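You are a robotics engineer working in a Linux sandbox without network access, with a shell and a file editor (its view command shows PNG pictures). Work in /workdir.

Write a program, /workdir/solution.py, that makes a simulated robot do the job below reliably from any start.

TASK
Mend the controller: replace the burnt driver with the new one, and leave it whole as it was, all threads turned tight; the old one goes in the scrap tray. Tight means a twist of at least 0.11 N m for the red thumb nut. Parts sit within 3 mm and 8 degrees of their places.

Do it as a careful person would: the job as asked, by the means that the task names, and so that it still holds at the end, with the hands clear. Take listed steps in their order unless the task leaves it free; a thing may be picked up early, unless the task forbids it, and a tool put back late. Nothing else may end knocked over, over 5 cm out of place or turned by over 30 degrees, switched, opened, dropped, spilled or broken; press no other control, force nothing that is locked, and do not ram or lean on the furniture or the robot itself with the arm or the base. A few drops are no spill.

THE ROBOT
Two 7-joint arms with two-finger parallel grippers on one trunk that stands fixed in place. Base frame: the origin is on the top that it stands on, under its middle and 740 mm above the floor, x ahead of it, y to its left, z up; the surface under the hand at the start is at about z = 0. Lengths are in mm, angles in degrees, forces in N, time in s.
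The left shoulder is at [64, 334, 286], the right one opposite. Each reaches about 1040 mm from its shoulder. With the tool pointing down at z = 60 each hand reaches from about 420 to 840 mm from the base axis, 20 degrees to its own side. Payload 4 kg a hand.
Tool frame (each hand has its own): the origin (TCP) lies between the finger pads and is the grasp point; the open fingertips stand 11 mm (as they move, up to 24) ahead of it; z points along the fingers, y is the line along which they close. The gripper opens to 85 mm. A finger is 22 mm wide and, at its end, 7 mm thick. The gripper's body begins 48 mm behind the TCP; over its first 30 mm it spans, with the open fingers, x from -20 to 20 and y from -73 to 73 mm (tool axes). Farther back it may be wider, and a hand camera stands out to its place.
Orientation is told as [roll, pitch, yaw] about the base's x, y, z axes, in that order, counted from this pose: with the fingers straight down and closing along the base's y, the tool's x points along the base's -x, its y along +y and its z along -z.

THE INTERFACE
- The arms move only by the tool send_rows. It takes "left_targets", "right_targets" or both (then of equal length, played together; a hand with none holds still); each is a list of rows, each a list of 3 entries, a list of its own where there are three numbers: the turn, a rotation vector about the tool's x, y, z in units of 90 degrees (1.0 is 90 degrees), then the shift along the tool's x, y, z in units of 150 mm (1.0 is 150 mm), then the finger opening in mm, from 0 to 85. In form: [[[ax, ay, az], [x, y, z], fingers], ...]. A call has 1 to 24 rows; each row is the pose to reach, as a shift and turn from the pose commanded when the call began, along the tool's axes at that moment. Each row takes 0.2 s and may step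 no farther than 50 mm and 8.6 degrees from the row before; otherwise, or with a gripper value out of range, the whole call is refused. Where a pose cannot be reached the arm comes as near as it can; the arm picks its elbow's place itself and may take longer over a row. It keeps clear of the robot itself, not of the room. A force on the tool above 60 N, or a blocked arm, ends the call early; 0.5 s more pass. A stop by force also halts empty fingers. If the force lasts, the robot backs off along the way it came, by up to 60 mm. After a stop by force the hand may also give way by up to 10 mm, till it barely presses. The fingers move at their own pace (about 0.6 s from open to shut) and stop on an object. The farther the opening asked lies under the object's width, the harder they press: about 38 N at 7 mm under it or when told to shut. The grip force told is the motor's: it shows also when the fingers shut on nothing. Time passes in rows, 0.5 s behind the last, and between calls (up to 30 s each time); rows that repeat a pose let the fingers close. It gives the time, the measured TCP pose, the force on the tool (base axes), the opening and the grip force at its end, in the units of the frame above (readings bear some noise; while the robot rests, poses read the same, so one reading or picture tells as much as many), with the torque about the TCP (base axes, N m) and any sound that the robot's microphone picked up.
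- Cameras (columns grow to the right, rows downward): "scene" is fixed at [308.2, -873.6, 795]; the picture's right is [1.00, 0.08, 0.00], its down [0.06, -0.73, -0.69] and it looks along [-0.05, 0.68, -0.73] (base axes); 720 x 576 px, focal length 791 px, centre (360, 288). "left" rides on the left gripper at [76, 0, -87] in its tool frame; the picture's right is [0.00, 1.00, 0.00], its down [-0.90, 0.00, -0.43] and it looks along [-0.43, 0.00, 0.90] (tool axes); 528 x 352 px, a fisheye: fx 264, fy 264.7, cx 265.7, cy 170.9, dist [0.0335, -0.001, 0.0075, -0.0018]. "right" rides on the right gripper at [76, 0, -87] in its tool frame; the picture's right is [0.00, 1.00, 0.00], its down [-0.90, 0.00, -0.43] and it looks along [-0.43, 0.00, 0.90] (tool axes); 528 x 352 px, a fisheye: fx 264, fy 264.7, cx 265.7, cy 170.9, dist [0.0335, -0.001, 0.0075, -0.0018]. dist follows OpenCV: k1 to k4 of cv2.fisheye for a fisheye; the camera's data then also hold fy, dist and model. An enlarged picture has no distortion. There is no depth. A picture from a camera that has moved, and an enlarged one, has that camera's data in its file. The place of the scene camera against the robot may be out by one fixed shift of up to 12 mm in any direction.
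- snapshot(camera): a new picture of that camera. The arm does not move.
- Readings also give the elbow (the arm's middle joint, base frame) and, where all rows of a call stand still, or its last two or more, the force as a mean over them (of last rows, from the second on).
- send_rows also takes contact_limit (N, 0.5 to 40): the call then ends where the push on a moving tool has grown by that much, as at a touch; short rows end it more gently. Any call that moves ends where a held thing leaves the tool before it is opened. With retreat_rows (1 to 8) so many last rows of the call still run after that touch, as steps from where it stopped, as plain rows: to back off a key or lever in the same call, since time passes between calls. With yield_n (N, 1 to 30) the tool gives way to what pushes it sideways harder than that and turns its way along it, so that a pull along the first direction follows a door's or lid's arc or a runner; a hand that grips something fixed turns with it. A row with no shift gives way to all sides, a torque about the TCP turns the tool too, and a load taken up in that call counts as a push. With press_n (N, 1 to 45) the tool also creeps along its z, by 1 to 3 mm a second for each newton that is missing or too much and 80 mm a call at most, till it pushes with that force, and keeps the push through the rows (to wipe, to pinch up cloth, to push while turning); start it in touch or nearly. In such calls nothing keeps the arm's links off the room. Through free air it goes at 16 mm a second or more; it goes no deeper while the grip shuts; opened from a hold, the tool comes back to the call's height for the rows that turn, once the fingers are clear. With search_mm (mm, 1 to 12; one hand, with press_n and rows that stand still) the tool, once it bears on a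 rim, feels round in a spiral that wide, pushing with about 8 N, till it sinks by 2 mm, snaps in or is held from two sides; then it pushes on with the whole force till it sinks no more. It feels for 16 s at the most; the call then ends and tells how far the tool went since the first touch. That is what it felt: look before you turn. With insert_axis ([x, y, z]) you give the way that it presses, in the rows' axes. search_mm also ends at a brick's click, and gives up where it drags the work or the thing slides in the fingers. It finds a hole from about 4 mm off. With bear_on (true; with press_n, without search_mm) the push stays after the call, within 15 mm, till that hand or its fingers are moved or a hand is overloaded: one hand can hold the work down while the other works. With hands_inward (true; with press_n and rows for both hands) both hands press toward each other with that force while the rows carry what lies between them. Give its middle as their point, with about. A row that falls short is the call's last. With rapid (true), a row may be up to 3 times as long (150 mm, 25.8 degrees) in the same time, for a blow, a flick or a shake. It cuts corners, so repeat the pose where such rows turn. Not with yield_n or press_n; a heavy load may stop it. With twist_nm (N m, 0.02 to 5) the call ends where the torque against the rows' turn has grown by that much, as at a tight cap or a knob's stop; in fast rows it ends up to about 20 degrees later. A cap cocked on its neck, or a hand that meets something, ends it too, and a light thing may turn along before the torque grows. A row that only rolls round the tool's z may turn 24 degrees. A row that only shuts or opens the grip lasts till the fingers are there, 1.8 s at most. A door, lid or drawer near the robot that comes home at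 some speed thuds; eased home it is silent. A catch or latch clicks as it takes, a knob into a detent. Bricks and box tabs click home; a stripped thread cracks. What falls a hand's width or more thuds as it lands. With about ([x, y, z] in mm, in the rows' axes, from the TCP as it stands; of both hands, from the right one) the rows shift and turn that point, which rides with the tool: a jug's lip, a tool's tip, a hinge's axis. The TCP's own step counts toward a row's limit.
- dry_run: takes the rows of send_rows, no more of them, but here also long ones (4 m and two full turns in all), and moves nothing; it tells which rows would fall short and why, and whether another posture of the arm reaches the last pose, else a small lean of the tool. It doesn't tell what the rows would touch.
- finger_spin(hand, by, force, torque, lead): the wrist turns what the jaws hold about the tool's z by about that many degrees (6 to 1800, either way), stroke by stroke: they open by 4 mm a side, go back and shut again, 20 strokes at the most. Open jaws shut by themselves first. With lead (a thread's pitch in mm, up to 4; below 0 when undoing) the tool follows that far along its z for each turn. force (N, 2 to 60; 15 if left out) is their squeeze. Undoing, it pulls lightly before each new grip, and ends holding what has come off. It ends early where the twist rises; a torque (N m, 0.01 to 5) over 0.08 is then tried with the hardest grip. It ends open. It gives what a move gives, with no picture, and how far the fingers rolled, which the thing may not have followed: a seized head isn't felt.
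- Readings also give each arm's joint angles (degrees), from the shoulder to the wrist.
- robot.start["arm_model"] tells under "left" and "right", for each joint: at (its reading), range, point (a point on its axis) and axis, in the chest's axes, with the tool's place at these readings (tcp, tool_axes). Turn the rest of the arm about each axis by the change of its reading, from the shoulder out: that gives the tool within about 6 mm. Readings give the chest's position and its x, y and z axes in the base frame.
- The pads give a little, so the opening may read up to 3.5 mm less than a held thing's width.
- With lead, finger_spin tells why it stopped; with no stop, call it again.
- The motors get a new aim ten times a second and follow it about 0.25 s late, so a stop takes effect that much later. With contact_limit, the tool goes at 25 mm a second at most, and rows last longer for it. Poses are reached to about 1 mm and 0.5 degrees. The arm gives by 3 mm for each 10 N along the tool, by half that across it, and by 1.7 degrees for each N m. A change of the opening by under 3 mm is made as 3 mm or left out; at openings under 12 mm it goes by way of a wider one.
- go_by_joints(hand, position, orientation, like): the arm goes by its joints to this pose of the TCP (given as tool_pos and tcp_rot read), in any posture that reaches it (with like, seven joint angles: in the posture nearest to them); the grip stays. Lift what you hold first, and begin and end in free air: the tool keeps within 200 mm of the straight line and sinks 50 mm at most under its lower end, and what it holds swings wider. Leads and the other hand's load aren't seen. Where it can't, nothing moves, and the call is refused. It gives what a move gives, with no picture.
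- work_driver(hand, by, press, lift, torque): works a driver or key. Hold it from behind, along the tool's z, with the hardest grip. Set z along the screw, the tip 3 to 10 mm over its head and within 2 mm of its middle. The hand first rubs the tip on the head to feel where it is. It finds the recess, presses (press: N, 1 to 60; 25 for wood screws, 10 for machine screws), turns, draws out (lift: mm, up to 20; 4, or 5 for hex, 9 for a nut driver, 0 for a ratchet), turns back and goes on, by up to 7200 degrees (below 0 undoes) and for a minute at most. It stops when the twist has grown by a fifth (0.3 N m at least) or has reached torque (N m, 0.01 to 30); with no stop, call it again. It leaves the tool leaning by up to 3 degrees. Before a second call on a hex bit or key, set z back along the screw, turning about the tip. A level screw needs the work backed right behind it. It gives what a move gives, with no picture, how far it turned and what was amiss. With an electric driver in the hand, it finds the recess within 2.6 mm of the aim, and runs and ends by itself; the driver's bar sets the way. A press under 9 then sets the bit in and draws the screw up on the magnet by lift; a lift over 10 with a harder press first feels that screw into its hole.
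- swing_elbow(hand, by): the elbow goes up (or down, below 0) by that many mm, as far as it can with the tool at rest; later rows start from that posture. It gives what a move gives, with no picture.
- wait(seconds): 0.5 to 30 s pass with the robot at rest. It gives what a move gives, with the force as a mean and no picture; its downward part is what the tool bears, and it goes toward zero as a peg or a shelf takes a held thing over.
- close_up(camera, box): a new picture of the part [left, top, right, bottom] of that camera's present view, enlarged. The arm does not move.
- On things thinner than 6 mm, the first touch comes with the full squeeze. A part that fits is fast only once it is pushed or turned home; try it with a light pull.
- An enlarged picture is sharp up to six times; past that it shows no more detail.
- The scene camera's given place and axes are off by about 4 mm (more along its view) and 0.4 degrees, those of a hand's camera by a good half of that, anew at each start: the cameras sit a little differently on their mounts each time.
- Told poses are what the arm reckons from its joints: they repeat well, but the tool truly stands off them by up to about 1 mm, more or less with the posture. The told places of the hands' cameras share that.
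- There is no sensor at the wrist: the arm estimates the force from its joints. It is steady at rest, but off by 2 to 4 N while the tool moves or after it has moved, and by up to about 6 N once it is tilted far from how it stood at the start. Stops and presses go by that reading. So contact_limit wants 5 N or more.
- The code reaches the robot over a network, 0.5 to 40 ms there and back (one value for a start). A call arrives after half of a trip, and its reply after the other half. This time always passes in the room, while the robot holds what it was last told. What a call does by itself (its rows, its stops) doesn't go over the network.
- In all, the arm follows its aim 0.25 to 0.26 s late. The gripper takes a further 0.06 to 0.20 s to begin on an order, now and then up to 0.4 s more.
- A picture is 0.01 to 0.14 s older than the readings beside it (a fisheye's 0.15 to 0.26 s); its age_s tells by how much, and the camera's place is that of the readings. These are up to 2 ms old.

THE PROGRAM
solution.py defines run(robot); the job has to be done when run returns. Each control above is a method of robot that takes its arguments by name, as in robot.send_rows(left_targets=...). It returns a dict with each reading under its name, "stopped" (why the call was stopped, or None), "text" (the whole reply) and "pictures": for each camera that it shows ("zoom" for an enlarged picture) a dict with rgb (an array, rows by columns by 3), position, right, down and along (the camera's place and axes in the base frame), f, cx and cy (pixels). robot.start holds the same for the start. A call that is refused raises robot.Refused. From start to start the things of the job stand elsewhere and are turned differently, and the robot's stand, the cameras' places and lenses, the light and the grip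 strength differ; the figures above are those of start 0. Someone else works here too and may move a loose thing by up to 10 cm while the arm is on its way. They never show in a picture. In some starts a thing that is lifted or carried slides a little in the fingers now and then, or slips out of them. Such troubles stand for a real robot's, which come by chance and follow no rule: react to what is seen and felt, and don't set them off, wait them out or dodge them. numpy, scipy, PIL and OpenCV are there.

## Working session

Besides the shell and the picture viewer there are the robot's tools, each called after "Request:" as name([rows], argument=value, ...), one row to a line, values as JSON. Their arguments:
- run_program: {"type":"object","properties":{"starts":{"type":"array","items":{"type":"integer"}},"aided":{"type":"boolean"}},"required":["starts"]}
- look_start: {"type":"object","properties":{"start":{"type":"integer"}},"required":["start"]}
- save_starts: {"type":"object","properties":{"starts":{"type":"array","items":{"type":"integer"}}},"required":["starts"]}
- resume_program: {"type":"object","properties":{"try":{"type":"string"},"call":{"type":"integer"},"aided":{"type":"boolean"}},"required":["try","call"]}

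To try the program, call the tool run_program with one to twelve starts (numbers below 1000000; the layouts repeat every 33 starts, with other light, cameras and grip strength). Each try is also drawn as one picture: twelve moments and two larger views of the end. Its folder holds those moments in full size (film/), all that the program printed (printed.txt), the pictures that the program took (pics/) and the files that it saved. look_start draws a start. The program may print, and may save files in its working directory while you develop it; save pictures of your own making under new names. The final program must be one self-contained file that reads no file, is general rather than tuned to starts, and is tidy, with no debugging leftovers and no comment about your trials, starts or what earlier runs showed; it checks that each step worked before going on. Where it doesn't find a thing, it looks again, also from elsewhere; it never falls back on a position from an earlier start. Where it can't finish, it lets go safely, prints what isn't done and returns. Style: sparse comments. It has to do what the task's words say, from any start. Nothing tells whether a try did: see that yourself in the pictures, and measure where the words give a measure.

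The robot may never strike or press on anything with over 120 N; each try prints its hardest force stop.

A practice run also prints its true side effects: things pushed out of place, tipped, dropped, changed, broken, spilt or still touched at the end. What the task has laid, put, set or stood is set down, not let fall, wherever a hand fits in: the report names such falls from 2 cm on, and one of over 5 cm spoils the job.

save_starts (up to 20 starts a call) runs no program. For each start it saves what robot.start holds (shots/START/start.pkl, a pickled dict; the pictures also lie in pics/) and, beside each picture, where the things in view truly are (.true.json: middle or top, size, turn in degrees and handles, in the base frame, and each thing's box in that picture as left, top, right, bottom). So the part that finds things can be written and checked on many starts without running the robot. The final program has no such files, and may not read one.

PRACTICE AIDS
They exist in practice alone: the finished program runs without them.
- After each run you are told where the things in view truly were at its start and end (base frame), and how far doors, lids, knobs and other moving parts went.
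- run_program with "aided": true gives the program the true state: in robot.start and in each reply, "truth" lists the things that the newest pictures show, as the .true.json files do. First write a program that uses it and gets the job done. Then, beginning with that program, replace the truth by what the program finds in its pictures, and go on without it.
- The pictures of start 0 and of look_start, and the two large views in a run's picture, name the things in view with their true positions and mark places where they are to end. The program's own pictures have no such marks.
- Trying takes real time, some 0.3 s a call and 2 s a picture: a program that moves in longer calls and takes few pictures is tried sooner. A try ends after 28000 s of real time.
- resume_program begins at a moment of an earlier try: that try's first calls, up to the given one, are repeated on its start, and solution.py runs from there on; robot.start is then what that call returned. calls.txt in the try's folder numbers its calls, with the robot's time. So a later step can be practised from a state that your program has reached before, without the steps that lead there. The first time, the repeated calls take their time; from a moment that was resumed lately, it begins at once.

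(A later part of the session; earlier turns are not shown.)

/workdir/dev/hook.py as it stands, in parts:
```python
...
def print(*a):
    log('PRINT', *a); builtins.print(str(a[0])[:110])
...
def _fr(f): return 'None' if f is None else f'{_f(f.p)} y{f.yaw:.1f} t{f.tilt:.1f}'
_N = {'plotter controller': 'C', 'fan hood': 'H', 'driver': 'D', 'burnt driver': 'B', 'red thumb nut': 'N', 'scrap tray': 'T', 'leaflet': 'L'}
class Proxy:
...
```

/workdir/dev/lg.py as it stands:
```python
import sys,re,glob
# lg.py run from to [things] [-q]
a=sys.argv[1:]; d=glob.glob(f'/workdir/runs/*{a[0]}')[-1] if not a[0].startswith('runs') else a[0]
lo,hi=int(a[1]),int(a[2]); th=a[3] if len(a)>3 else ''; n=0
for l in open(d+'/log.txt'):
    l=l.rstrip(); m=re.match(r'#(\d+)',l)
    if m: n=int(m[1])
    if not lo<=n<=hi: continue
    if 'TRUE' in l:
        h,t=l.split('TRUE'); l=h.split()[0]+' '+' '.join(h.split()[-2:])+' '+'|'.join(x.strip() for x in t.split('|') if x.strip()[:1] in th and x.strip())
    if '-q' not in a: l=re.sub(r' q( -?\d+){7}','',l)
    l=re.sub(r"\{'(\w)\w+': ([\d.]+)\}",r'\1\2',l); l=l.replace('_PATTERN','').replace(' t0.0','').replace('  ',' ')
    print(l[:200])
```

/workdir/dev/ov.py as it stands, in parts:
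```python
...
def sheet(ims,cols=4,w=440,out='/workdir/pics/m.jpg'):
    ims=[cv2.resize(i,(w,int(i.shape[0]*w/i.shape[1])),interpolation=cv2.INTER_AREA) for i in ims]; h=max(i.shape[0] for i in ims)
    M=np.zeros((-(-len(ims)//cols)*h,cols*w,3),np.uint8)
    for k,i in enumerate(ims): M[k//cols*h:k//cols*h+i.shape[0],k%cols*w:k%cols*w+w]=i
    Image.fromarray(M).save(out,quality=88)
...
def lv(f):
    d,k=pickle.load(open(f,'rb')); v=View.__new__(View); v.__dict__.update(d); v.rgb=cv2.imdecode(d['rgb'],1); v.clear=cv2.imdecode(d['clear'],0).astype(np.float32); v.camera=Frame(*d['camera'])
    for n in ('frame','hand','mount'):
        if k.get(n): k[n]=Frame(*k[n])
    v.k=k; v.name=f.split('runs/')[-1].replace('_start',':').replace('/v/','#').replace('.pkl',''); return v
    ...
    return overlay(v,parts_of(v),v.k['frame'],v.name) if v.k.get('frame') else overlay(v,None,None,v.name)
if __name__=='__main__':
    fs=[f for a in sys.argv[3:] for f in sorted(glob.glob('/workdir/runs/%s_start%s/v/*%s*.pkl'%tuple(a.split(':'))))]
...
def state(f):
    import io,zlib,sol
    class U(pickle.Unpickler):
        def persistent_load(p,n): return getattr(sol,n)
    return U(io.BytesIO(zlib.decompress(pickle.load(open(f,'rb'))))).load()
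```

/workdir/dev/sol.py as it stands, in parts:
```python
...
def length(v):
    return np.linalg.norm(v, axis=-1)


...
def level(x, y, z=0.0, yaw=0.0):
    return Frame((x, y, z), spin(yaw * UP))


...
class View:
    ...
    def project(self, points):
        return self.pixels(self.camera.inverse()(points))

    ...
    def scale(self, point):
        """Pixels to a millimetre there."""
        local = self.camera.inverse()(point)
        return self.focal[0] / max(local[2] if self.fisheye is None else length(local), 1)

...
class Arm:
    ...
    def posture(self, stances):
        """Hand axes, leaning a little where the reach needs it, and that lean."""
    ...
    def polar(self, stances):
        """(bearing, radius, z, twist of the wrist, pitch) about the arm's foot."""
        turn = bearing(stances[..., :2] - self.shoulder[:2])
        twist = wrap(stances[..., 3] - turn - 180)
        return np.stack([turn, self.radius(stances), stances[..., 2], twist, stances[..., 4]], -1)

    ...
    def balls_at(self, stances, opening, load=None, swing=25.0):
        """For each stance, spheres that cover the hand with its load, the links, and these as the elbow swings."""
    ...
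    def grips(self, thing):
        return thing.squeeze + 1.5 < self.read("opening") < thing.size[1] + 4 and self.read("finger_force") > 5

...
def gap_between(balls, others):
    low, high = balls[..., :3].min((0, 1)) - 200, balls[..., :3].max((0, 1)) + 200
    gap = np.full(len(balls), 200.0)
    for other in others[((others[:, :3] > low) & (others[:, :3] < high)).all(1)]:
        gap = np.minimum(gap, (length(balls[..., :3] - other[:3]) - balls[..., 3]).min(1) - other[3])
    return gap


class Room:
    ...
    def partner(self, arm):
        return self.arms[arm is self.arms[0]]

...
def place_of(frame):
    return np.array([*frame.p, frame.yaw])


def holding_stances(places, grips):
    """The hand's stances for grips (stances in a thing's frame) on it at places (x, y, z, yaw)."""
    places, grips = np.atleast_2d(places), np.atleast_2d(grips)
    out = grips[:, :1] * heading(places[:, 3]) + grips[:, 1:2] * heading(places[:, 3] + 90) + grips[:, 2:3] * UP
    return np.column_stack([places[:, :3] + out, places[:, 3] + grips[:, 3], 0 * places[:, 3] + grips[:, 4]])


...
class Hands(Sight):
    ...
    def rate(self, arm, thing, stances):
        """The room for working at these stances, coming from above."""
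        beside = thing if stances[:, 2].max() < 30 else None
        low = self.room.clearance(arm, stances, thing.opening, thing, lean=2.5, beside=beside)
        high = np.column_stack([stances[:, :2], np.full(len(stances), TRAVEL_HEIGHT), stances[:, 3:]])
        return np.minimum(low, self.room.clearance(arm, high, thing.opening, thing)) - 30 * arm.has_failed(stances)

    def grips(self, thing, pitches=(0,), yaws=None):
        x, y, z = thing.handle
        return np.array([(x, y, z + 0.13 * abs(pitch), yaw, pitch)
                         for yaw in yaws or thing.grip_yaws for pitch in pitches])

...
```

```bash
cd /workdir && sed -n 593,644p runs/027_start1/log.txt | grep -o "^#[0-9]*" | sed -n '1p;$p'; python3 dev/lg.py 027_start1 268 318 H -q | cut -c1-150 | sed 's/ Tz [-0-9.]* / /; s/travel\///'; cat dev/t11.py
```

```text
#265
#308
#268 t537.0 follow l13 p 89.9 -123.3 94.5 r 0.1 -0.1 83.3 F -0.9 -1.4 0.8 o78.3 g0.1 q 110 38 37 103 150 -49 -143
#269 close_up left H 89 -127 36 y85 t0
  match HOOD 89.2 -129.9 16.0 y82.5 0.87
  MEASURE hood True 90.8 -127.6 16.0 y84.9 share 0.90
#270 t538.0 go_down_to/descend l1 p 91.1 -127.6 84.1 r 0.2 -0.1 84.9 F 1.5 -1.8 0.1 o78.3 g0.1 q 110 40 36 103 149 -48 -143
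#271 t539.9 go_down_to/descend l7 c9 p 91.4 -127.9 58.2 r 0.2 -0.1 84.9 F 0.1 -0.6 0.9 o78.3 g0.1 q 108 42 35 104 147 -45 -141
#272 t541.5 grasp/fingers l1 p 91.0 -128.0 58.3 r 0.2 -0.1 84.9 F -0.3 -0.8 0.6 o56.0 g27.3 q 108 42 35 104 147 -45 -141
#273 close_up left H 90 -127 36 y85 t0
  HELD hood True -1.0 0.0 22.2 -0.0 0.5 share 0.80 err 0.4 -0.9 -0.2 tt0
#274 t543.7 lift/rise l8 c30 p 91.6 -127.8 82.6 r 0.2 -0.1 84.9 F 0.8 0.5 -0.4 o56.0 g27.6 q 110 40 37 103 149 -48 -143
#275 snapshot scene H 91 -127 60 y85 t0
#276 t547.7 follow l11 p 0.3 -149.0 129.9 r 0.2 -0.3 96.6 F 0.5 -0.2 -0.1 o56.0 g26.6 q 116 36 31 95 158 -55 -174
#277 t548.4 follow l13 p 0.3 -148.9 130.2 r 0.2 -0.2 96.6 F 0.5 -0.2 -0.1 o56.0 g27.2 q 116 36 31 95 158 -55 -174
#278 t549.1 follow l6 p 0.3 -148.9 130.1 r 0.2 -0.3 96.6 F 0.5 -0.2 -0.1 o56.0 g27.8 q 116 36 31 95 158 -55 -174
#279 t549.8 follow l6 p 0.3 -148.9 130.1 r 0.2 -0.3 96.6 F 0.5 -0.2 -0.1 o56.0 g27.1 q 116 36 31 95 158 -55 -174
#280 t550.5 follow l6 p 0.3 -148.9 130.1 r 0.2 -0.3 96.6 F 0.5 -0.3 -0.1 o56.0 g27.1 q 116 36 31 95 158 -55 -174
PRINT take off the hood: the left arm does not get there
#281 snapshot scene H -1 -148 108 y96 t0
#282 t553.5 follow r9 p 293.8 -712.0 391.9 r -0.1 0.3 30.4 F 0.9 -0.4 0.3 o85.3 g0.1 q -23 24 59 70 -21 96 -72
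#283 t555.3 follow/raise_elbow r0 b250 p 294.5 -712.7 391.9 r -0.2 0.4 30.4 F 0.5 -0.7 0.3 o85.3 g0.1 q -41 19 27 69 -8 93 -83
#284 t557.6 follow r9 p 59.5 -860.3 391.2 r 0.2 -0.3 -0.9 F 1.2 0.4 -0.3 o85.3 g0.1 q -75 34 37 49 -20 103 -79
#285 t559.0 raise_elbow r0 b250 p 59.9 -860.1 391.4 r 0.0 -0.2 -0.9 F 1.1 0.4 1.0 o85.3 g0.0 q -78 32 29 49 -16 102 -81
#286 t562.4 follow l13 p -40.0 -117.3 129.3 r 0.1 11.7 9.4 F 1.5 0.5 0.2 o56.0 g27.4 q 104 30 12 104 155 -47 -85
#287 t565.5 follow l13 p 124.6 -125.0 130.7 r -0.2 -2.1 99.3 F -0.5 0.1 -0.6 o56.0 g27.5 q 111 39 46 98 149 -60 -153
#288 t567.1 follow/raise_elbow l0 b250 p 124.1 -125.2 131.0 r -0.2 -2.3 99.6 F -0.4 -0.5 0.2 o56.0 g27.9 q 95 34 20 97 167 -54 -170
#289 t570.2 follow l13 p 210.7 -329.6 132.4 r 0.1 -0.8 120.1 F 0.7 0.4 -1.8 o56.0 g28.1 q 95 74 87 38 102 -101 -176
#290 t571.0 raise_elbow l0 b250 p 210.8 -329.6 132.6 r 0.2 -0.8 120.2 F 0.6 0.3 -1.8 o56.0 g27.3 q 95 74 86 38 102 -101 -176
#291 t571.8 raise_elbow l0 b250 p 210.8 -329.6 132.7 r 0.2 -0.8 120.2 F 0.6 0.3 -1.8 o56.0 g27.5 q 95 74 86 38 102 -101 -176
#292 t572.8 follow l6 p 211.4 -332.2 132.3 r 0.0 -0.4 119.8 F -0.1 -0.4 -0.8 o56.0 g27.9 q 95 78 99 38 91 -105 -175
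#293 t574.0 raise_elbow l0 b250 p 211.3 -332.3 132.5 r 0.0 -0.5 119.8 F -0.5 -0.2 -0.7 o56.0 g27.8 q 95 77 95 38 94 -104 -175
#294 t574.8 raise_elbow l0 b250 p 211.3 -332.2 132.3 r 0.0 -0.5 119.8 F -0.6 -0.3 -0.6 o56.0 g28.0 q 95 77 95 38 94 -104 -175
#295 t575.5 follow l6 p 211.1 -333.6 132.1 r 0.0 -0.6 119.8 F -1.0 0.3 -0.9 o56.0 g28.1 q 94 77 95 37 94 -104 -176
#296 t576.3 raise_elbow l0 b250 p 210.9 -333.6 132.0 r 0.0 -0.6 119.8 F -1.1 0.3 -1.0 o56.0 g28.0 q 94 77 95 37 94 -104 -176
#297 t577.1 raise_elbow l0 b250 p 211.0 -333.6 132.0 r 0.1 -0.5 119.8 F -1.2 0.2 -1.0 o56.0 g27.7 q 94 77 95 37 94 -104 -176
#298 t577.9 follow l6 p 211.6 -334.5 131.7 r 0.0 0.0 119.8 F -0.8 -0.2 -1.1 o56.0 g27.7 q 95 77 96 38 94 -104 -175
#299 t578.8 raise_elbow l0 b250 p 211.7 -334.0 131.9 r 0.0 -0.1 119.8 F -0.4 -0.5 -1.2 o56.0 g28.2 q 95 76 93 38 96 -103 -175
#300 t579.6 raise_elbow l0 b250 p 211.5 -334.2 132.2 r 0.0 0.0 119.8 F -0.6 -0.6 -1.3 o56.0 g27.7 q 95 76 93 38 96 -103 -175
PRINT take off the hood: the left arm does not get there
#301 snapshot scene H 210 -333 103 y120 t0
#302 t581.8 follow l6 p 240.5 -270.4 58.8 r 0.1 0.3 119.7 F -0.8 -0.9 0.6 o56.0 g27.6 q 101 81 92 64 97 -95 -156
#303 t584.5 raise_elbow l0 b250 p 240.0 -270.1 58.5 r 0.1 0.3 119.8 F 0.4 0.0 -0.2 o56.0 g28.0 q 88 59 33 64 149 -65 -175
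#304 t585.3 raise_elbow l0 b250 p 240.2 -270.0 58.0 r 0.0 0.3 119.8 F 0.5 -0.1 -0.2 o56.0 g27.1 q 88 59 33 64 149 -65 -175
#305 t586.0 set_down/lower l1 p 240.4 -270.2 53.9 r 0.0 0.2 119.8 F 0.3 -0.2 -0.2 o56.0 g27.8 q 88 59 33 64 149 -65 -175
#306 t588.1 set_down/lower l14 c6.0 p 240.4 -270.1 49.1 r 0.0 0.2 119.8 F 1.3 -1.7 0.3 o56.0 g27.4 q 92 62 44 64 138 -68 -170 STOP stopped in 
  lower short 6.9
#307 t589.2 let_go/fingers l1 p 240.4 -270.2 49.1 r 0.0 0.2 119.8 F 1.0 -1.6 0.5 o78.3 g0.1 q 92 62 44 64 138 -68 -170
#308 t590.1 let_go/rise l2 p 240.3 -269.5 84.9 r -0.1 0.6 119.8 F 0.6 -1.6 0.1 o78.3 g0.0 q 92 60 46 63 140 -71 -170
===== find the burnt driver
#309 t592.9 follow l10 p 78.9 -84.3 129.7 r 0.3 0.1 105.1 F -0.4 -0.4 0.0 o85.3 g0.1 q 125 36 57 109 142 -55 -155
#310 t594.3 raise_elbow l0 b250 p 79.0 -84.6 129.7 r 0.3 0.0 105.2 F 0.7 -0.6 -1.3 o85.3 g0.0 q 114 30 38 109 155 -49 -168
#311 close_up left H 239 -269 20 y120 t0
  match OPEN 90.8 -124.6 0.0 y83.9 0.84
  MEASURE controller True 90.7 -126.2 0.0 y84.8 share 0.80
#312 close_up left H 239 -269 20 y120 t0
===== put the burnt driver in the scrap tray
  grip burnt driver left 0.0 2.5 19.0 0.0 0.0 True
#313 t597.0 follow l5 p 88.2 -126.2 97.7 r -0.2 -0.2 85.0 F -0.1 -0.9 -0.2 o27.5 g0.1 q 113 39 40 102 148 -51 -143
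#314 t598.3 raise_elbow l0 b250 p 88.1 -126.4 98.1 r -0.2 -0.1 85.1 F -0.8 -1.1 0.4 o27.5 g0.0 q 103 36 25 102 160 -47 -154
#315 close_up left H 239 -269 20 y120 t0
  match OPEN 90.7 -127.7 0.0 y81.8 0.65
  MEASURE controller True 90.5 -126.6 0.0 y84.6 share 0.96
#316 t599.2 go_down_to/descend l1 p 87.9 -126.5 74.1 r -0.2 -0.1 84.6 F 0.5 0.0 1.2 o27.5 g0.1 q 104 39 26 103 157 -44 -150
#317 t600.3 go_down_to/descend l3 c9 p 87.7 -125.9 61.3 r -0.2 -0.1 84.6 F -0.2 0.9 0.7 o27.5 g0.1 q 106 41 30 104 152 -43 -146
#318 t601.9 grasp/fingers l1 p 88.4 -126.7 62.4 r -0.1 0.2 84.6 F 0.2 2.1 2.7 o13.9 g27.7 q 106 41 30 104 152 -43 -146
from fake import *
for d in sys.argv[1:]:
  for f in sorted(glob.glob(f'/workdir/runs/{d}/route_*.pkl'))[:2]:
    j=state(f); side,goal,op=j.fail; arm=j.arms[side=='right']; o=j.arms[side!='right']; s=j.room
    print(f[14:],side,arm.polar(arm.stance),arm.polar(goal),goal,'other',o.polar(o.stance),o.elbow_aside())
    a,b=arm.polar(arm.stance),arm.polar(goal); a[2]=max(a[2],110);b[2]=110; P=np.vstack([arm.stance,arm.unpolar(np.linspace(a,b,12)),goal])
    print(s.clearance(arm,P,op,arm.load,others=True).round()); print(s.clearance(arm,P,op,arm.load).round())
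```

```bash
cd /workdir && cat dev/ov.py | head -50; cat dev/drops.py; cat dev/ed.py; ls runs/026_*/v/*insp* runs/027_*/v/*insp* | wc -l; grep -h INSPECT runs/026_*/log.txt | cut -c1-120
```

```text
import sys,pickle; sys.path.insert(0,'/workdir/dev')
from sol import *
from PIL import Image
np.set_printoptions(precision=2,suppress=True,linewidth=200)
def overlay(v,parts,f,text=''):
    im=v.rgb.copy(); im[v.clear<.5]=(im[v.clear<.5]*.7+(0,0,60)).astype(np.uint8)
    if f is not None:
        pr=edge_probes(v,parts,f)
        if pr:
            for u in pr[1]: cv2.circle(im,(int((u[0]-.5)*4),int((u[1]-.5)*4)),5,(0,255,255),-1,cv2.LINE_AA,2)
    cv2.putText(im,text,(3,16),0,.55,(255,255,0),1); return im
def sheet(ims,cols=4,w=440,out='/workdir/pics/m.jpg'):
    ims=[cv2.resize(i,(w,int(i.shape[0]*w/i.shape[1])),interpolation=cv2.INTER_AREA) for i in ims]; h=max(i.shape[0] for i in ims)
    M=np.zeros((-(-len(ims)//cols)*h,cols*w,3),np.uint8)
    for k,i in enumerate(ims): M[k//cols*h:k//cols*h+i.shape[0],k%cols*w:k%cols*w+w]=i
    Image.fromarray(M).save(out,quality=88)
def bundle(data,pf,x0,sig,fr,reaches=(2,1.2,.8,.6,.5,.4,.4),names=None):
    """data: list of (view,frame[,extra]); pf(x,frame,view,*extra)->parts with fixed topology"""
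    x=np.array(x0,float); sig=np.array(sig,float); F=[d[1] for d in data]; fr=np.array(fr,float); mv=np.zeros((len(F),6)); n=len(x)
    for reach in reaches:
        rows=[];rhs=[]
        for i,d in enumerate(data):
            v=d[0]; f=F[i]; parts=pf(x,f,v,*d[2:]); sc=v.scale(f.p); local,pix,nor,idx=edge_probes(v,parts,f)
            dparts=[pf(x+.01*e,f,v,*d[2:]) for e in np.eye(n)]
            for k in set(idx):
                o=idx==k; off,seen=edge_offsets(v,parts[k][1],pix[o],nor[o],max(reach*sc,2)); g=seen&np.isfinite(off)
                if not g.any(): continue
                L=local[o][g]; w=f(L); u=pix[o][g]; nn=nor[o][g]
                S=np.stack([((v.project(w+.01*e)-u)*nn).sum(1)*100 for e in np.eye(3)],1)
                P=parts[k][0]; ri=cv2.convexHull(v.project(f(P)).astype(np.float32),returnPoints=False)[:,0]; rj=np.roll(ri,-1)
                A=P[ri];B=P[rj]; t=np.clip(((L[:,None]-A)*(B-A)).sum(-1)/(((B-A)**2).sum(-1)+1e-9),0,1); e=length(A+t[...,None]*(B-A)-L[:,None]).argmin(1); t=t[np.arange(len(L)),e][:,None]
                J=np.zeros((len(L),n+6*len(F)))
                for m in range(n):
                    D=(dparts[m][k][0]-P)*100; J[:,m]=(((D[ri[e]]*(1-t)+D[rj[e]]*t)@f.R.T)*S).sum(1)*sig[m]
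                J[:,n+6*i:n+6*i+6]=np.hstack([S,np.radians(np.cross(w-f.p,S))])*fr
                rows.append(J/sc); rhs.append(off[g]/sc)
        J=np.vstack(rows); r=np.concatenate(rhs); st=np.zeros(J.shape[1]); prior=np.r_[(x-x0)/np.maximum(sig,1e-9),mv.ravel()]
        for wd in (1,.6,.4,.3):
            W=1/(1+((r-J@st)/(wd*reach))**2)**2/.25**2; st=np.linalg.solve((J.T*W)@J+np.eye(len(st)),(J.T*W)@r-prior)
        x+=st[:n]*sig; s=st[n:].reshape(-1,6); mv+=s
        F=[Frame(f.p+(c*fr)[:3],spin((c*fr)[3:])@f.R) for f,c in zip(F,s)]
    res=np.abs(r-J@st); sd=np.sqrt(np.diag(np.linalg.inv((J.T*W)@J+np.eye(len(st)))))[:n]*sig
    print(' '.join(f'{a}={b:.2f}({c:.2f})' for a,b,c in zip(names.split(),x,sd)),'| med res %.3f p80 %.3f'%(np.median(res),np.percentile(res,80)))
    return x,F
import glob
def lv(f):
    d,k=pickle.load(open(f,'rb')); v=View.__new__(View); v.__dict__.update(d); v.rgb=cv2.imdecode(d['rgb'],1); v.clear=cv2.imdecode(d['clear'],0).astype(np.float32); v.camera=Frame(*d['camera'])
    for n in ('frame','hand','mount'):
        if k.get(n): k[n]=Frame(*k[n])
    v.k=k; v.name=f.split('runs/')[-1].replace('_start',':').replace('/v/','#').replace('.pkl',''); return v
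def _steps(s):
    rng = np.random.default_rng(int(abs(s.arms[0].frame.p[0]) * 10)); thing = s.nuts[0] if rng.random() < NUT_SHARE else s.spare
    def drop():
        arm = s.fetch(thing, None); st = arm.stance
        s.travel(arm, st + (0, 0, rng.uniform(35, 80), 0, rng.uniform(-40, 50)))
        arm.fingers(45); arm.send([arm.frame] * 3)
        try: s.check_hold(arm)
        except Trouble: pass
    return [('survey', s.survey)] + [('off', lambda: s.unscrew(thing))] * (thing is not s.spare) + [('drop', drop)] * 6 + [('end', lambda: 0)]
Job.steps = _steps
NUT_SHARE = 0.5
def sub(f,a,b,n=1):
    f='/workdir/'+f; s=open(f).read(); assert a in s,(f,a); open(f,'w').write(s.replace(a,b,n))
def between(f,a,b,new):
    f='/workdir/'+f; s=open(f).read(); i=s.index(a); j=s.index(b,i+1) if b else len(s); open(f,'w').write(s[:i]+new+s[j:])
110
   INSPECT thumb nut True 436.9 288.0 4.6 tilt 15 yaw 85 share 0.98 true 439 288 7 tilt 180 yaw 115.0
   INSPECT thumb nut True 404.6 380.2 5.8 tilt 176 yaw 39 share 1.00 true 404 380 7 tilt 180 yaw 150.0
   INSPECT thumb nut True 444.1 425.9 8.8 tilt 175 yaw 58 share 1.00 true 445 427 7 tilt 180 yaw 162.0
   INSPECT thumb nut True 449.1 434.1 8.7 tilt 175 yaw 59 share 1.00 true 450 434 7 tilt 180 yaw 113.0
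   INSPECT thumb nut True 465.7 448.6 6.2 tilt 175 yaw 58 share 1.00 true 466 448 7 tilt 180 yaw 85.0
   INSPECT thumb nut True 432.0 417.1 15.1 tilt 94 yaw -41 share 0.69 true 431 417 11 tilt 90 yaw 150.0
   INSPECT thumb nut True 441.3 458.9 8.8 tilt 175 yaw 59 share 1.00 true 442 459 7 tilt 180 yaw 106.0
   INSPECT thumb nut True 485.4 467.6 6.0 tilt 176 yaw 62 share 1.00 true 486 466 7 tilt 180 yaw 81.0
   INSPECT thumb nut True 446.1 425.3 8.9 tilt 175 yaw 59 share 1.00 true 446 425 7 tilt 180 yaw 46.0
   INSPECT thumb nut True 464.0 449.7 8.8 tilt 175 yaw 58 share 1.00 true 464 450 7 tilt 180 yaw 31.0
   INSPECT thumb nut True 454.9 413.4 5.6 tilt 12 yaw 88 share 1.00 true 455 415 7 tilt 180 yaw 20.0
   INSPECT thumb nut True 437.1 452.5 8.7 tilt 175 yaw 100 share 1.00 true 438 453 7 tilt 180 yaw 22.0
   INSPECT thumb nut True 438.1 416.7 11.4 tilt 93 yaw -41 share 0.67 true 437 415 11 tilt 90 yaw -30.0
   INSPECT thumb nut True 438.3 467.3 8.5 tilt 175 yaw 59 share 1.00 true 440 468 7 tilt 180 yaw -19.0
   INSPECT thumb nut True 434.6 521.7 8.7 tilt 176 yaw 100 share 1.00 true 435 522 7 tilt 180 yaw 17.0
   INSPECT thumb nut True 354.9 546.3 8.4 tilt 175 yaw 160 share 1.00 true 355 547 7 tilt 180 yaw 50.0
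   INSPECT thumb nut True 384.3 373.8 4.6 tilt 12 yaw -129 share 1.00 true 384 375 7 tilt 180 yaw 80.0
   INSPECT thumb nut False 202.7 -250.7 6.5 tilt 0 yaw 160 share 0.00 true 203 -252 7 tilt 180 yaw 33.0
   INSPECT thumb nut False 203.0 -251.4 6.5 tilt 0 yaw 160 share 0.00 true 203 -252 7 tilt 180 yaw 33.0
   INSPECT thumb nut False 203.3 -252.1 6.5 tilt 0 yaw 160 share 0.00 true 203 -252 7 tilt 180 yaw 33.0
   INSPECT thumb nut False 202.9 -249.2 6.5 tilt 0 yaw 160 share 0.00 true 203 -252 7 tilt 180 yaw 33.0
   INSPECT new driver True 333.9 -562.8 9.3 tilt 1 yaw 49 share 0.97 true 332 -562 11 tilt 0 yaw 49.0
   INSPECT new driver True 304.4 -613.9 7.8 tilt 166 yaw -140 share 0.77 true 307 -612 11 tilt 180 yaw -143.0
   INSPECT new driver True 34.2 -110.1 -0.6 tilt 101 yaw -17 share 0.78 true 38 -109 10 tilt 106 yaw 20.0
   INSPECT new driver True 37.7 -109.1 7.1 tilt 99 yaw 19 share 0.81 true 38 -109 10 tilt 106 yaw 20.0
   INSPECT new driver True 37.2 -109.2 3.4 tilt 102 yaw -14 share 0.84 true 38 -109 10 tilt 106 yaw 20.0
   INSPECT new driver True 42.0 -109.1 6.1 tilt 99 yaw 21 share 0.83 true 38 -109 10 tilt 106 yaw 20.0
   INSPECT new driver True 43.1 -109.7 17.2 tilt 109 yaw 111 share 0.84 true 38 -109 10 tilt 106 yaw 20.0
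   INSPECT new driver True 46.7 -108.9 0.7 tilt 30 yaw 113 share 0.84 true 38 -109 10 tilt 106 yaw 20.0
   INSPECT thumb nut True 269.3 36.8 3.9 tilt 3 yaw -57 share 1.00 true 268 36 7 tilt 0 yaw -67.0
   INSPECT thumb nut True 271.3 55.7 0.6 tilt 86 yaw -163 share 0.79 true 269 60 11 tilt 90 yaw 16.0
   INSPECT thumb nut True 292.6 47.4 7.6 tilt 91 yaw 45 share 0.73 true 292 50 11 tilt 90 yaw 40.0
   INSPECT thumb nut True 296.7 148.5 6.1 tilt 2 yaw -81 share 1.00 true 296 146 7 tilt 0 yaw -48.0
   INSPECT thumb nut True 290.1 89.7 5.8 tilt 11 yaw -60 share 0.98 true 290 89 7 tilt 180 yaw 32.0
   INSPECT thumb nut True 293.3 162.1 2.5 tilt 10 yaw -82 share 0.98 true 293 161 7 tilt 180 yaw 37.0
   INSPECT thumb nut True 293.1 166.2 0.2 tilt 13 yaw 50 share 1.00 true 292 164 7 tilt 180 yaw 29.0
   INSPECT new driver True 220.9 127.1 8.0 tilt 91 yaw 143 share 0.85 true 220 128 10 tilt 106 yaw 52.0
   INSPECT new driver True 189.1 263.6 10.8 tilt 1 yaw 121 share 0.94 true 189 263 11 tilt 0 yaw 121.0
   INSPECT new driver True 324.7 137.8 -0.7 tilt 33 yaw -177 share 0.85 true 328 135 10 tilt 106 yaw -87.0
   INSPECT new driver True 201.8 129.2 12.4 tilt 115 yaw -5 share 0.93 true 203 131 12 tilt 106 yaw -1.0
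   INSPECT new driver True 243.4 32.2 4.3 tilt 2 yaw 30 share 0.98 true 243 33 11 tilt 0 yaw 31.0
   INSPECT new driver True 227.0 -49.9 10.5 tilt 102 yaw 23 share 0.81 true 224 -52 10 tilt 106 yaw 116.0
   INSPECT new driver True 224.4 -53.7 6.9 tilt 105 yaw 134 share 0.86 true 224 -52 10 tilt 106 yaw 116.0
   INSPECT new driver True 225.8 -51.0 7.3 tilt 91 yaw 25 share 0.84 true 224 -52 10 tilt 106 yaw 116.0
   INSPECT new driver True 222.3 -47.0 17.0 tilt 108 yaw 132 share 0.80 true 224 -52 10 tilt 106 yaw 116.0
   INSPECT new driver True 223.6 -48.0 -0.2 tilt 34 yaw -151 share 0.89 true 224 -52 10 tilt 106 yaw 116.0
   INSPECT new driver True 222.3 -44.8 -0.3 tilt 32 yaw -154 share 0.89 true 224 -52 10 tilt 106 yaw 116.0
```

```bash
cd /workdir/dev; cat > t20.py <<'E'
from ov import *
def pairs(pat='0[2-9]*'):
    out=[]
    for d in sorted(glob.glob(f'/workdir/runs/{pat}')):
        fs=sorted(glob.glob(d+'/v/*insp*'))
        for a,b in zip(fs[::2],fs[1::2]):
            A,B=lv(a),lv(b); kind=B.k['kind'][4:]; nm={'thumb':'red thumb nut','new':'driver','hood':'fan hood','burnt':'burnt driver'}[kind]
            c=B.k['frame'].p; tt=sorted([x for x in B.truth if x['name']==nm and 'centre' in x],key=lambda x:length((x['centre']-c)[:2]))
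            if not tt: continue
            t=tt[0]
            if out and out[-1][3]['centre']==t['centre']: continue
            out.append((kind,A,B,t))
    return out
if __name__=='__main__':
    P=pairs(); print([(i,p[0],p[3]['tilt']) for i,p in enumerate(P)])
    sel=[int(x) for x in sys.argv[1:]]; ims=[]
    for i in sel:
        k,A,B,t=P[i]
        for v in (A,B):
            u=v.project(np.array(t['centre'],float)); h=int(26*v.scale(np.array(t['centre'],float))); im=cv2.getRectSubPix(v.rgb,(2*h,2*h),tuple(u)); im=cv2.resize(im,(240,240)); cv2.putText(im,f"{i} t{t['tilt']}",(3,16),0,.55,(255,255,0),1); ims.append(im)
    if ims: sheet(ims,6,240)
E
python3 t20.py
```

```text
[(0, 'thumb', 180), (1, 'thumb', 180), (2, 'thumb', 180), (3, 'thumb', 180), (4, 'thumb', 180), (5, 'thumb', 90), (6, 'thumb', 180), (7, 'thumb', 180), (8, 'thumb', 180), (9, 'thumb', 180), (10, 'thumb', 180), (11, 'thumb', 180), (12, 'thumb', 90), (13, 'thumb', 180), (14, 'thumb', 180), (15, 'thumb', 180), (16, 'thumb', 180), (17, 'thumb', 180), (18, 'new', 0), (19, 'new', 180), (20, 'new', 106), (21, 'thumb', 0), (22, 'thumb', 90), (23, 'thumb', 90), (24, 'thumb', 0), (25, 'thumb', 180), (26, 'thumb', 180), (27, 'thumb', 180), (28, 'new', 106), (29, 'new', 0), (30, 'new', 106), (31, 'new', 106), (32, 'new', 0), (33, 'new', 106), (34, 'thumb', 180), (35, 'thumb', 90), (36, 'thumb', 90), (37, 'thumb', 90), (38, 'thumb', 0), (39, 'hood', 0)]
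```

```bash
cd /workdir/dev && python3 t20.py 0 21 5 22 36 17 18 19 20 28 30 31
```

```text
[(0, 'thumb', 180), (1, 'thumb', 180), (2, 'thumb', 180), (3, 'thumb', 180), (4, 'thumb', 180), (5, 'thumb', 90), (6, 'thumb', 180), (7, 'thumb', 180), (8, 'thumb', 180), (9, 'thumb', 180), (10, 'thumb', 180), (11, 'thumb', 180), (12, 'thumb', 90), (13, 'thumb', 180), (14, 'thumb', 180), (15, 'thumb', 180), (16, 'thumb', 180), (17, 'thumb', 180), (18, 'new', 0), (19, 'new', 180), (20, 'new', 106), (21, 'thumb', 0), (22, 'thumb', 90), (23, 'thumb', 90), (24, 'thumb', 0), (25, 'thumb', 180), (26, 'thumb', 180), (27, 'thumb', 180), (28, 'new', 106), (29, 'new', 0), (30, 'new', 106), (31, 'new', 106), (32, 'new', 0), (33, 'new', 106), (34, 'thumb', 180), (35, 'thumb', 90), (36, 'thumb', 90), (37, 'thumb', 90), (38, 'thumb', 0), (39, 'hood', 0)]
```

View /workdir/pics/m.jpg

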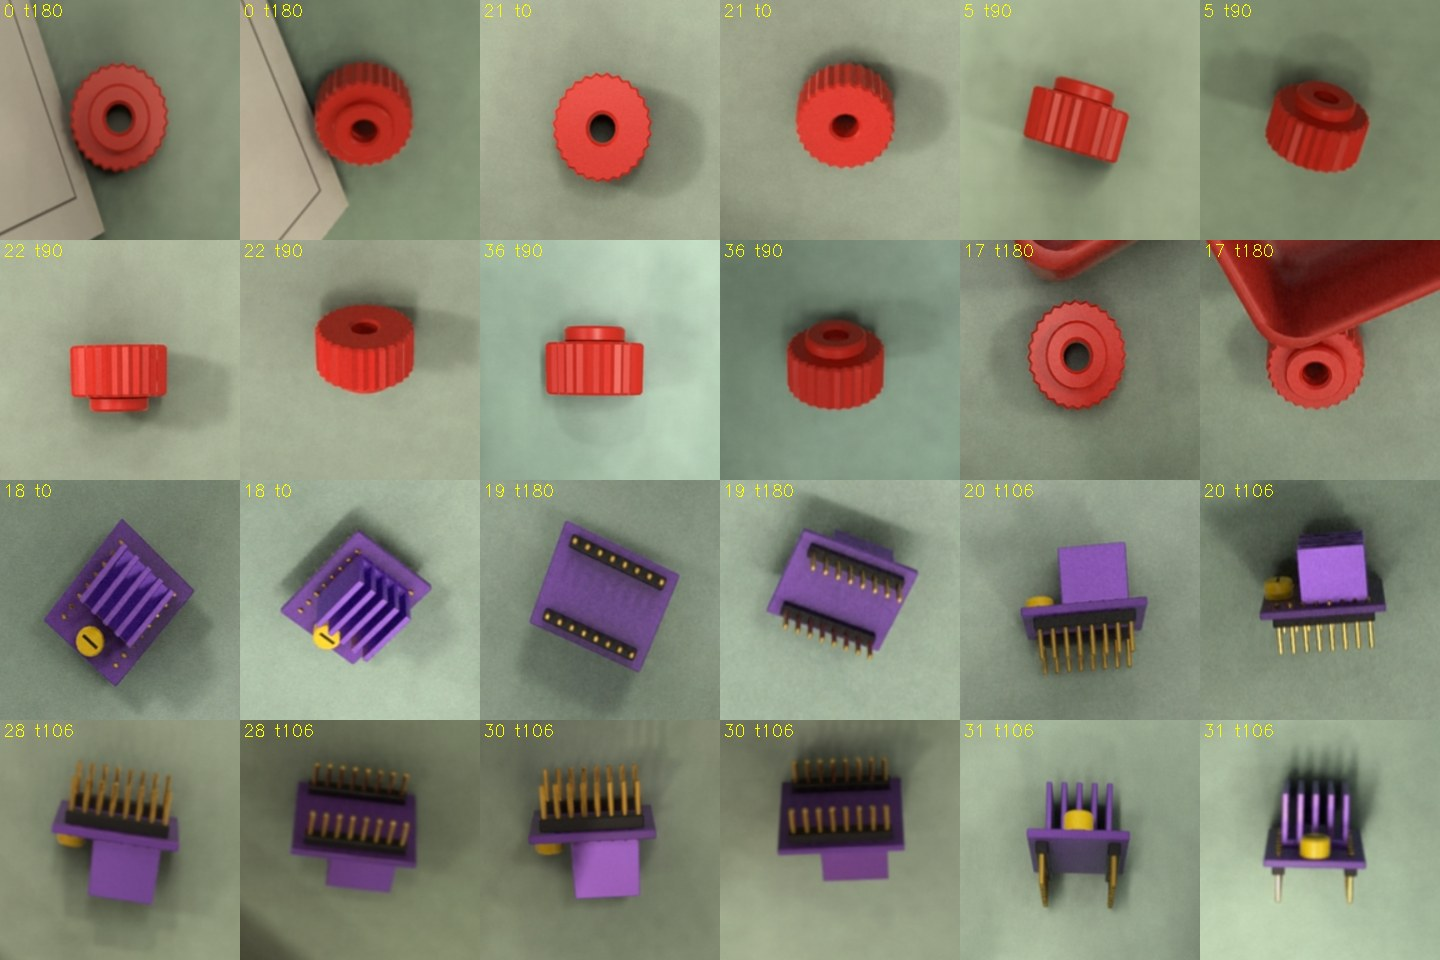

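```bash
cd /workdir && cp -r src bak/src_ctx5a && cd dev && cat fake.py | head -70 && cat > t21.py <<'E'
from fake import *
f=sorted(glob.glob('/workdir/runs/027_start1/state_*.pkl'),key=lambda s:int(s.split('_')[-1][:-4]))[-1]
j=state(f); j.hood.frame=level(177,-284,0,121); s=j.room
for arm in j.arms:
  for g in j.grips(j.hood,(0,-15,15)):
    st=holding_stances(place_of(j.hood.frame),g); hand,links,whole=arm.balls_at(st,78,j.hood); p=s.partner(arm)
    print(arm.side,g[3:],arm.polar(st)[0],'rate',j.rate(arm,j.hood,st),'lean',arm.posture(st)[1],gap_between(hand,s.fixed),gap_between(links,p.foot),gap_between(whole,p.foot))
E
python3 t21.py; python3 t11.py 027_start0
```

```text
"""Offline planner test: perfect arm and sight, from a state saved after the survey."""
import sys,time,glob; sys.path.insert(0,'/workdir/dev')
from ov import *
import sol
class FR:
    class Refused(Exception): pass
    clock=0
def reply(a):
    f=a.frame; m,top,_=a.elbow_circle(f(WRIST*UP)); r=dict(a.reply); s=a.side
    r.update({s+'_tool_pos':f(TCP),s+'_tcp_rot':Rotation.from_matrix(f.R).as_euler('xyz',degrees=True),s+'_elbow':m+top,s+'_opening':a.order,'stopped':None,'text':'snap pop',s+'_wrist_force':[0,0,0],s+'_wrist_torque':[0,0,0]}); a.reply=r
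def send(a,frames,orders=None,**o):
    assert len(frames)<=24
    a.frame=frames[-1]; a.order=(orders or [a.order])[-1]; FR.clock+=.2*len(frames)+.5; reply(a)
    return 'twist' if 'twist_nm' in o and a.frame.p[2]<62.7 else None
Arm.send=send; Arm.grips=lambda a,t: True; Arm.raise_elbow=lambda *a: None
class Fake(Job):
    def scene_view(s): pass
    def hand_view(s,a): pass
    def calibrate(s,a): pass
    def measure(s,*a,**k): return True
    def measure_held(s,*a,**k): return True
    def locate(s,*a): pass
    def spot(s,*a): pass
    def measure_both(s,*a): pass
    def find_stud(s,arm,seat): return seat.p
    def holds_fast(s,*a): return True
    def nip_up(s,*a): return True
    def touch_socket(s,arm,aim): pass
    def find_burnt(s): s.look_at_controller(s.arms,[[(45,0)]]); s.socket_x=s.which
    def lower(s,arm,frame,*a,**k): arm.line(arm.frame_at(s.holding_at(arm,frame))); return 0
    def let_go(s,arm,frame):
        s.moves.append(f'{arm.load.name[:1]}{arm.side[0].upper()}({arm.frame.p[0]:.0f},{arm.frame.p[1]:.0f})'); Job.let_go(s,arm,frame)
def load(d,which=0.0):
    fs=sorted(glob.glob(f'/workdir/runs/{d}/state_*.pkl'),key=lambda f:int(f.split('_')[-1][:-4]))
    o=state(fs[1]); FR.start=pickle.load(open(f'/workdir/shots/{int(d.split("start")[1])%33}/start.pkl','rb')); j=Fake(FR); j.which=which; j.moves=[]
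    for a,b in zip(j.arms,o.arms):
        for k in ('frame','reply','order','mount'): setattr(a,k,getattr(b,k))
    for a,b in zip(j.things,o.things): a.frame=b.frame
    for k in ('table','bare','seen','leaflet','walls','rim'): setattr(j.room,k,getattr(o.room,k))
    j.hood_yaw=j.controller.frame.yaw; j.hood.frame=j.hood_seat()
    return j
def sim(j,verbose=False):
    FR.clock=0; t=time.process_time()
    for name,step in j.steps()[1:]:
        try: step()
        except Trouble as e:
            if verbose: raise
            return f'FAIL {name}: {e} '+' '.join(j.moves)
    return f'ok {FR.clock:.0f}s cpu {time.process_time()-t:.0f} '+' '.join(j.moves)
if __name__=='__main__':
    for d in sys.argv[1:]: print(d,sim(load(d)),flush=True)
left [0. 0.] [-79.22 624.9   22.    20.22   0.  ] rate [-13.59] lean [0.] [1.41] [24.62] [1.41]
left [  0. -15.] [-79.22 624.9   23.95  20.22 -15.  ] rate [-8.3] lean [0.] [6.7] [50.02] [6.7]
left [ 0. 15.] [-79.22 624.9   23.95  20.22  15.  ] rate [-16.33] lean [0.] [-1.33] [36.57] [-1.33]
left [180.   0.] [ -79.22  624.9    22.   -159.78    0.  ] rate [-13.59] lean [0.] [1.41] [24.62] [1.41]
left [180. -15.] [ -79.22  624.9    23.95 -159.78  -15.  ] rate [-16.33] lean [0.] [-1.33] [36.57] [-1.33]
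left [180.  15.] [ -79.22  624.9    23.95 -159.78   15.  ] rate [-8.3] lean [0.] [6.7] [50.02] [6.7]
right [0. 0.] [ 21.49 125.89  22.   -80.49   0.  ] rate [-135.3] lean [19.41] [22.75] [200.] [200.]
right [  0. -15.] [ 21.49 125.89  23.95 -80.49 -15.  ] rate [-86.57] lean [13.32] [19.33] [200.] [200.]
right [ 0. 15.] [ 21.49 125.89  23.95 -80.49  15.  ] rate [-119.11] lean [17.39] [14.12] [200.] [200.]
right [180.   0.] [ 21.49 125.89  22.    99.51   0.  ] rate [-135.3] lean [19.41] [22.75] [200.] [200.]
right [180. -15.] [ 21.49 125.89  23.95  99.51 -15.  ] rate [-119.11] lean [17.39] [14.12] [200.] [200.]
right [180.  15.] [ 21.49 125.89  23.95  99.51  15.  ] rate [-86.57] lean [13.32] [19.33] [200.] [200.]
027_start0/route_164.pkl left [-149.95  350.18  369.8    96.07    0.07] [ -96.27  494.95   58.   -103.73    0.  ] [   6. -162.   58.  -20.    0.] other [-119.99  530.08  370.31  -36.93    0.1 ] (np.float64(4.209877529408221), np.float64(10.780577906438193))
[ 36.  36.  46.  46.  29.   3. -28. -58. -56. -24.  -3.  25.  52.  49.]
[ 36.  36.  46.  46.  29.   3. -28. -58. -56. -24.  -3.  25.  52.  49.]
```

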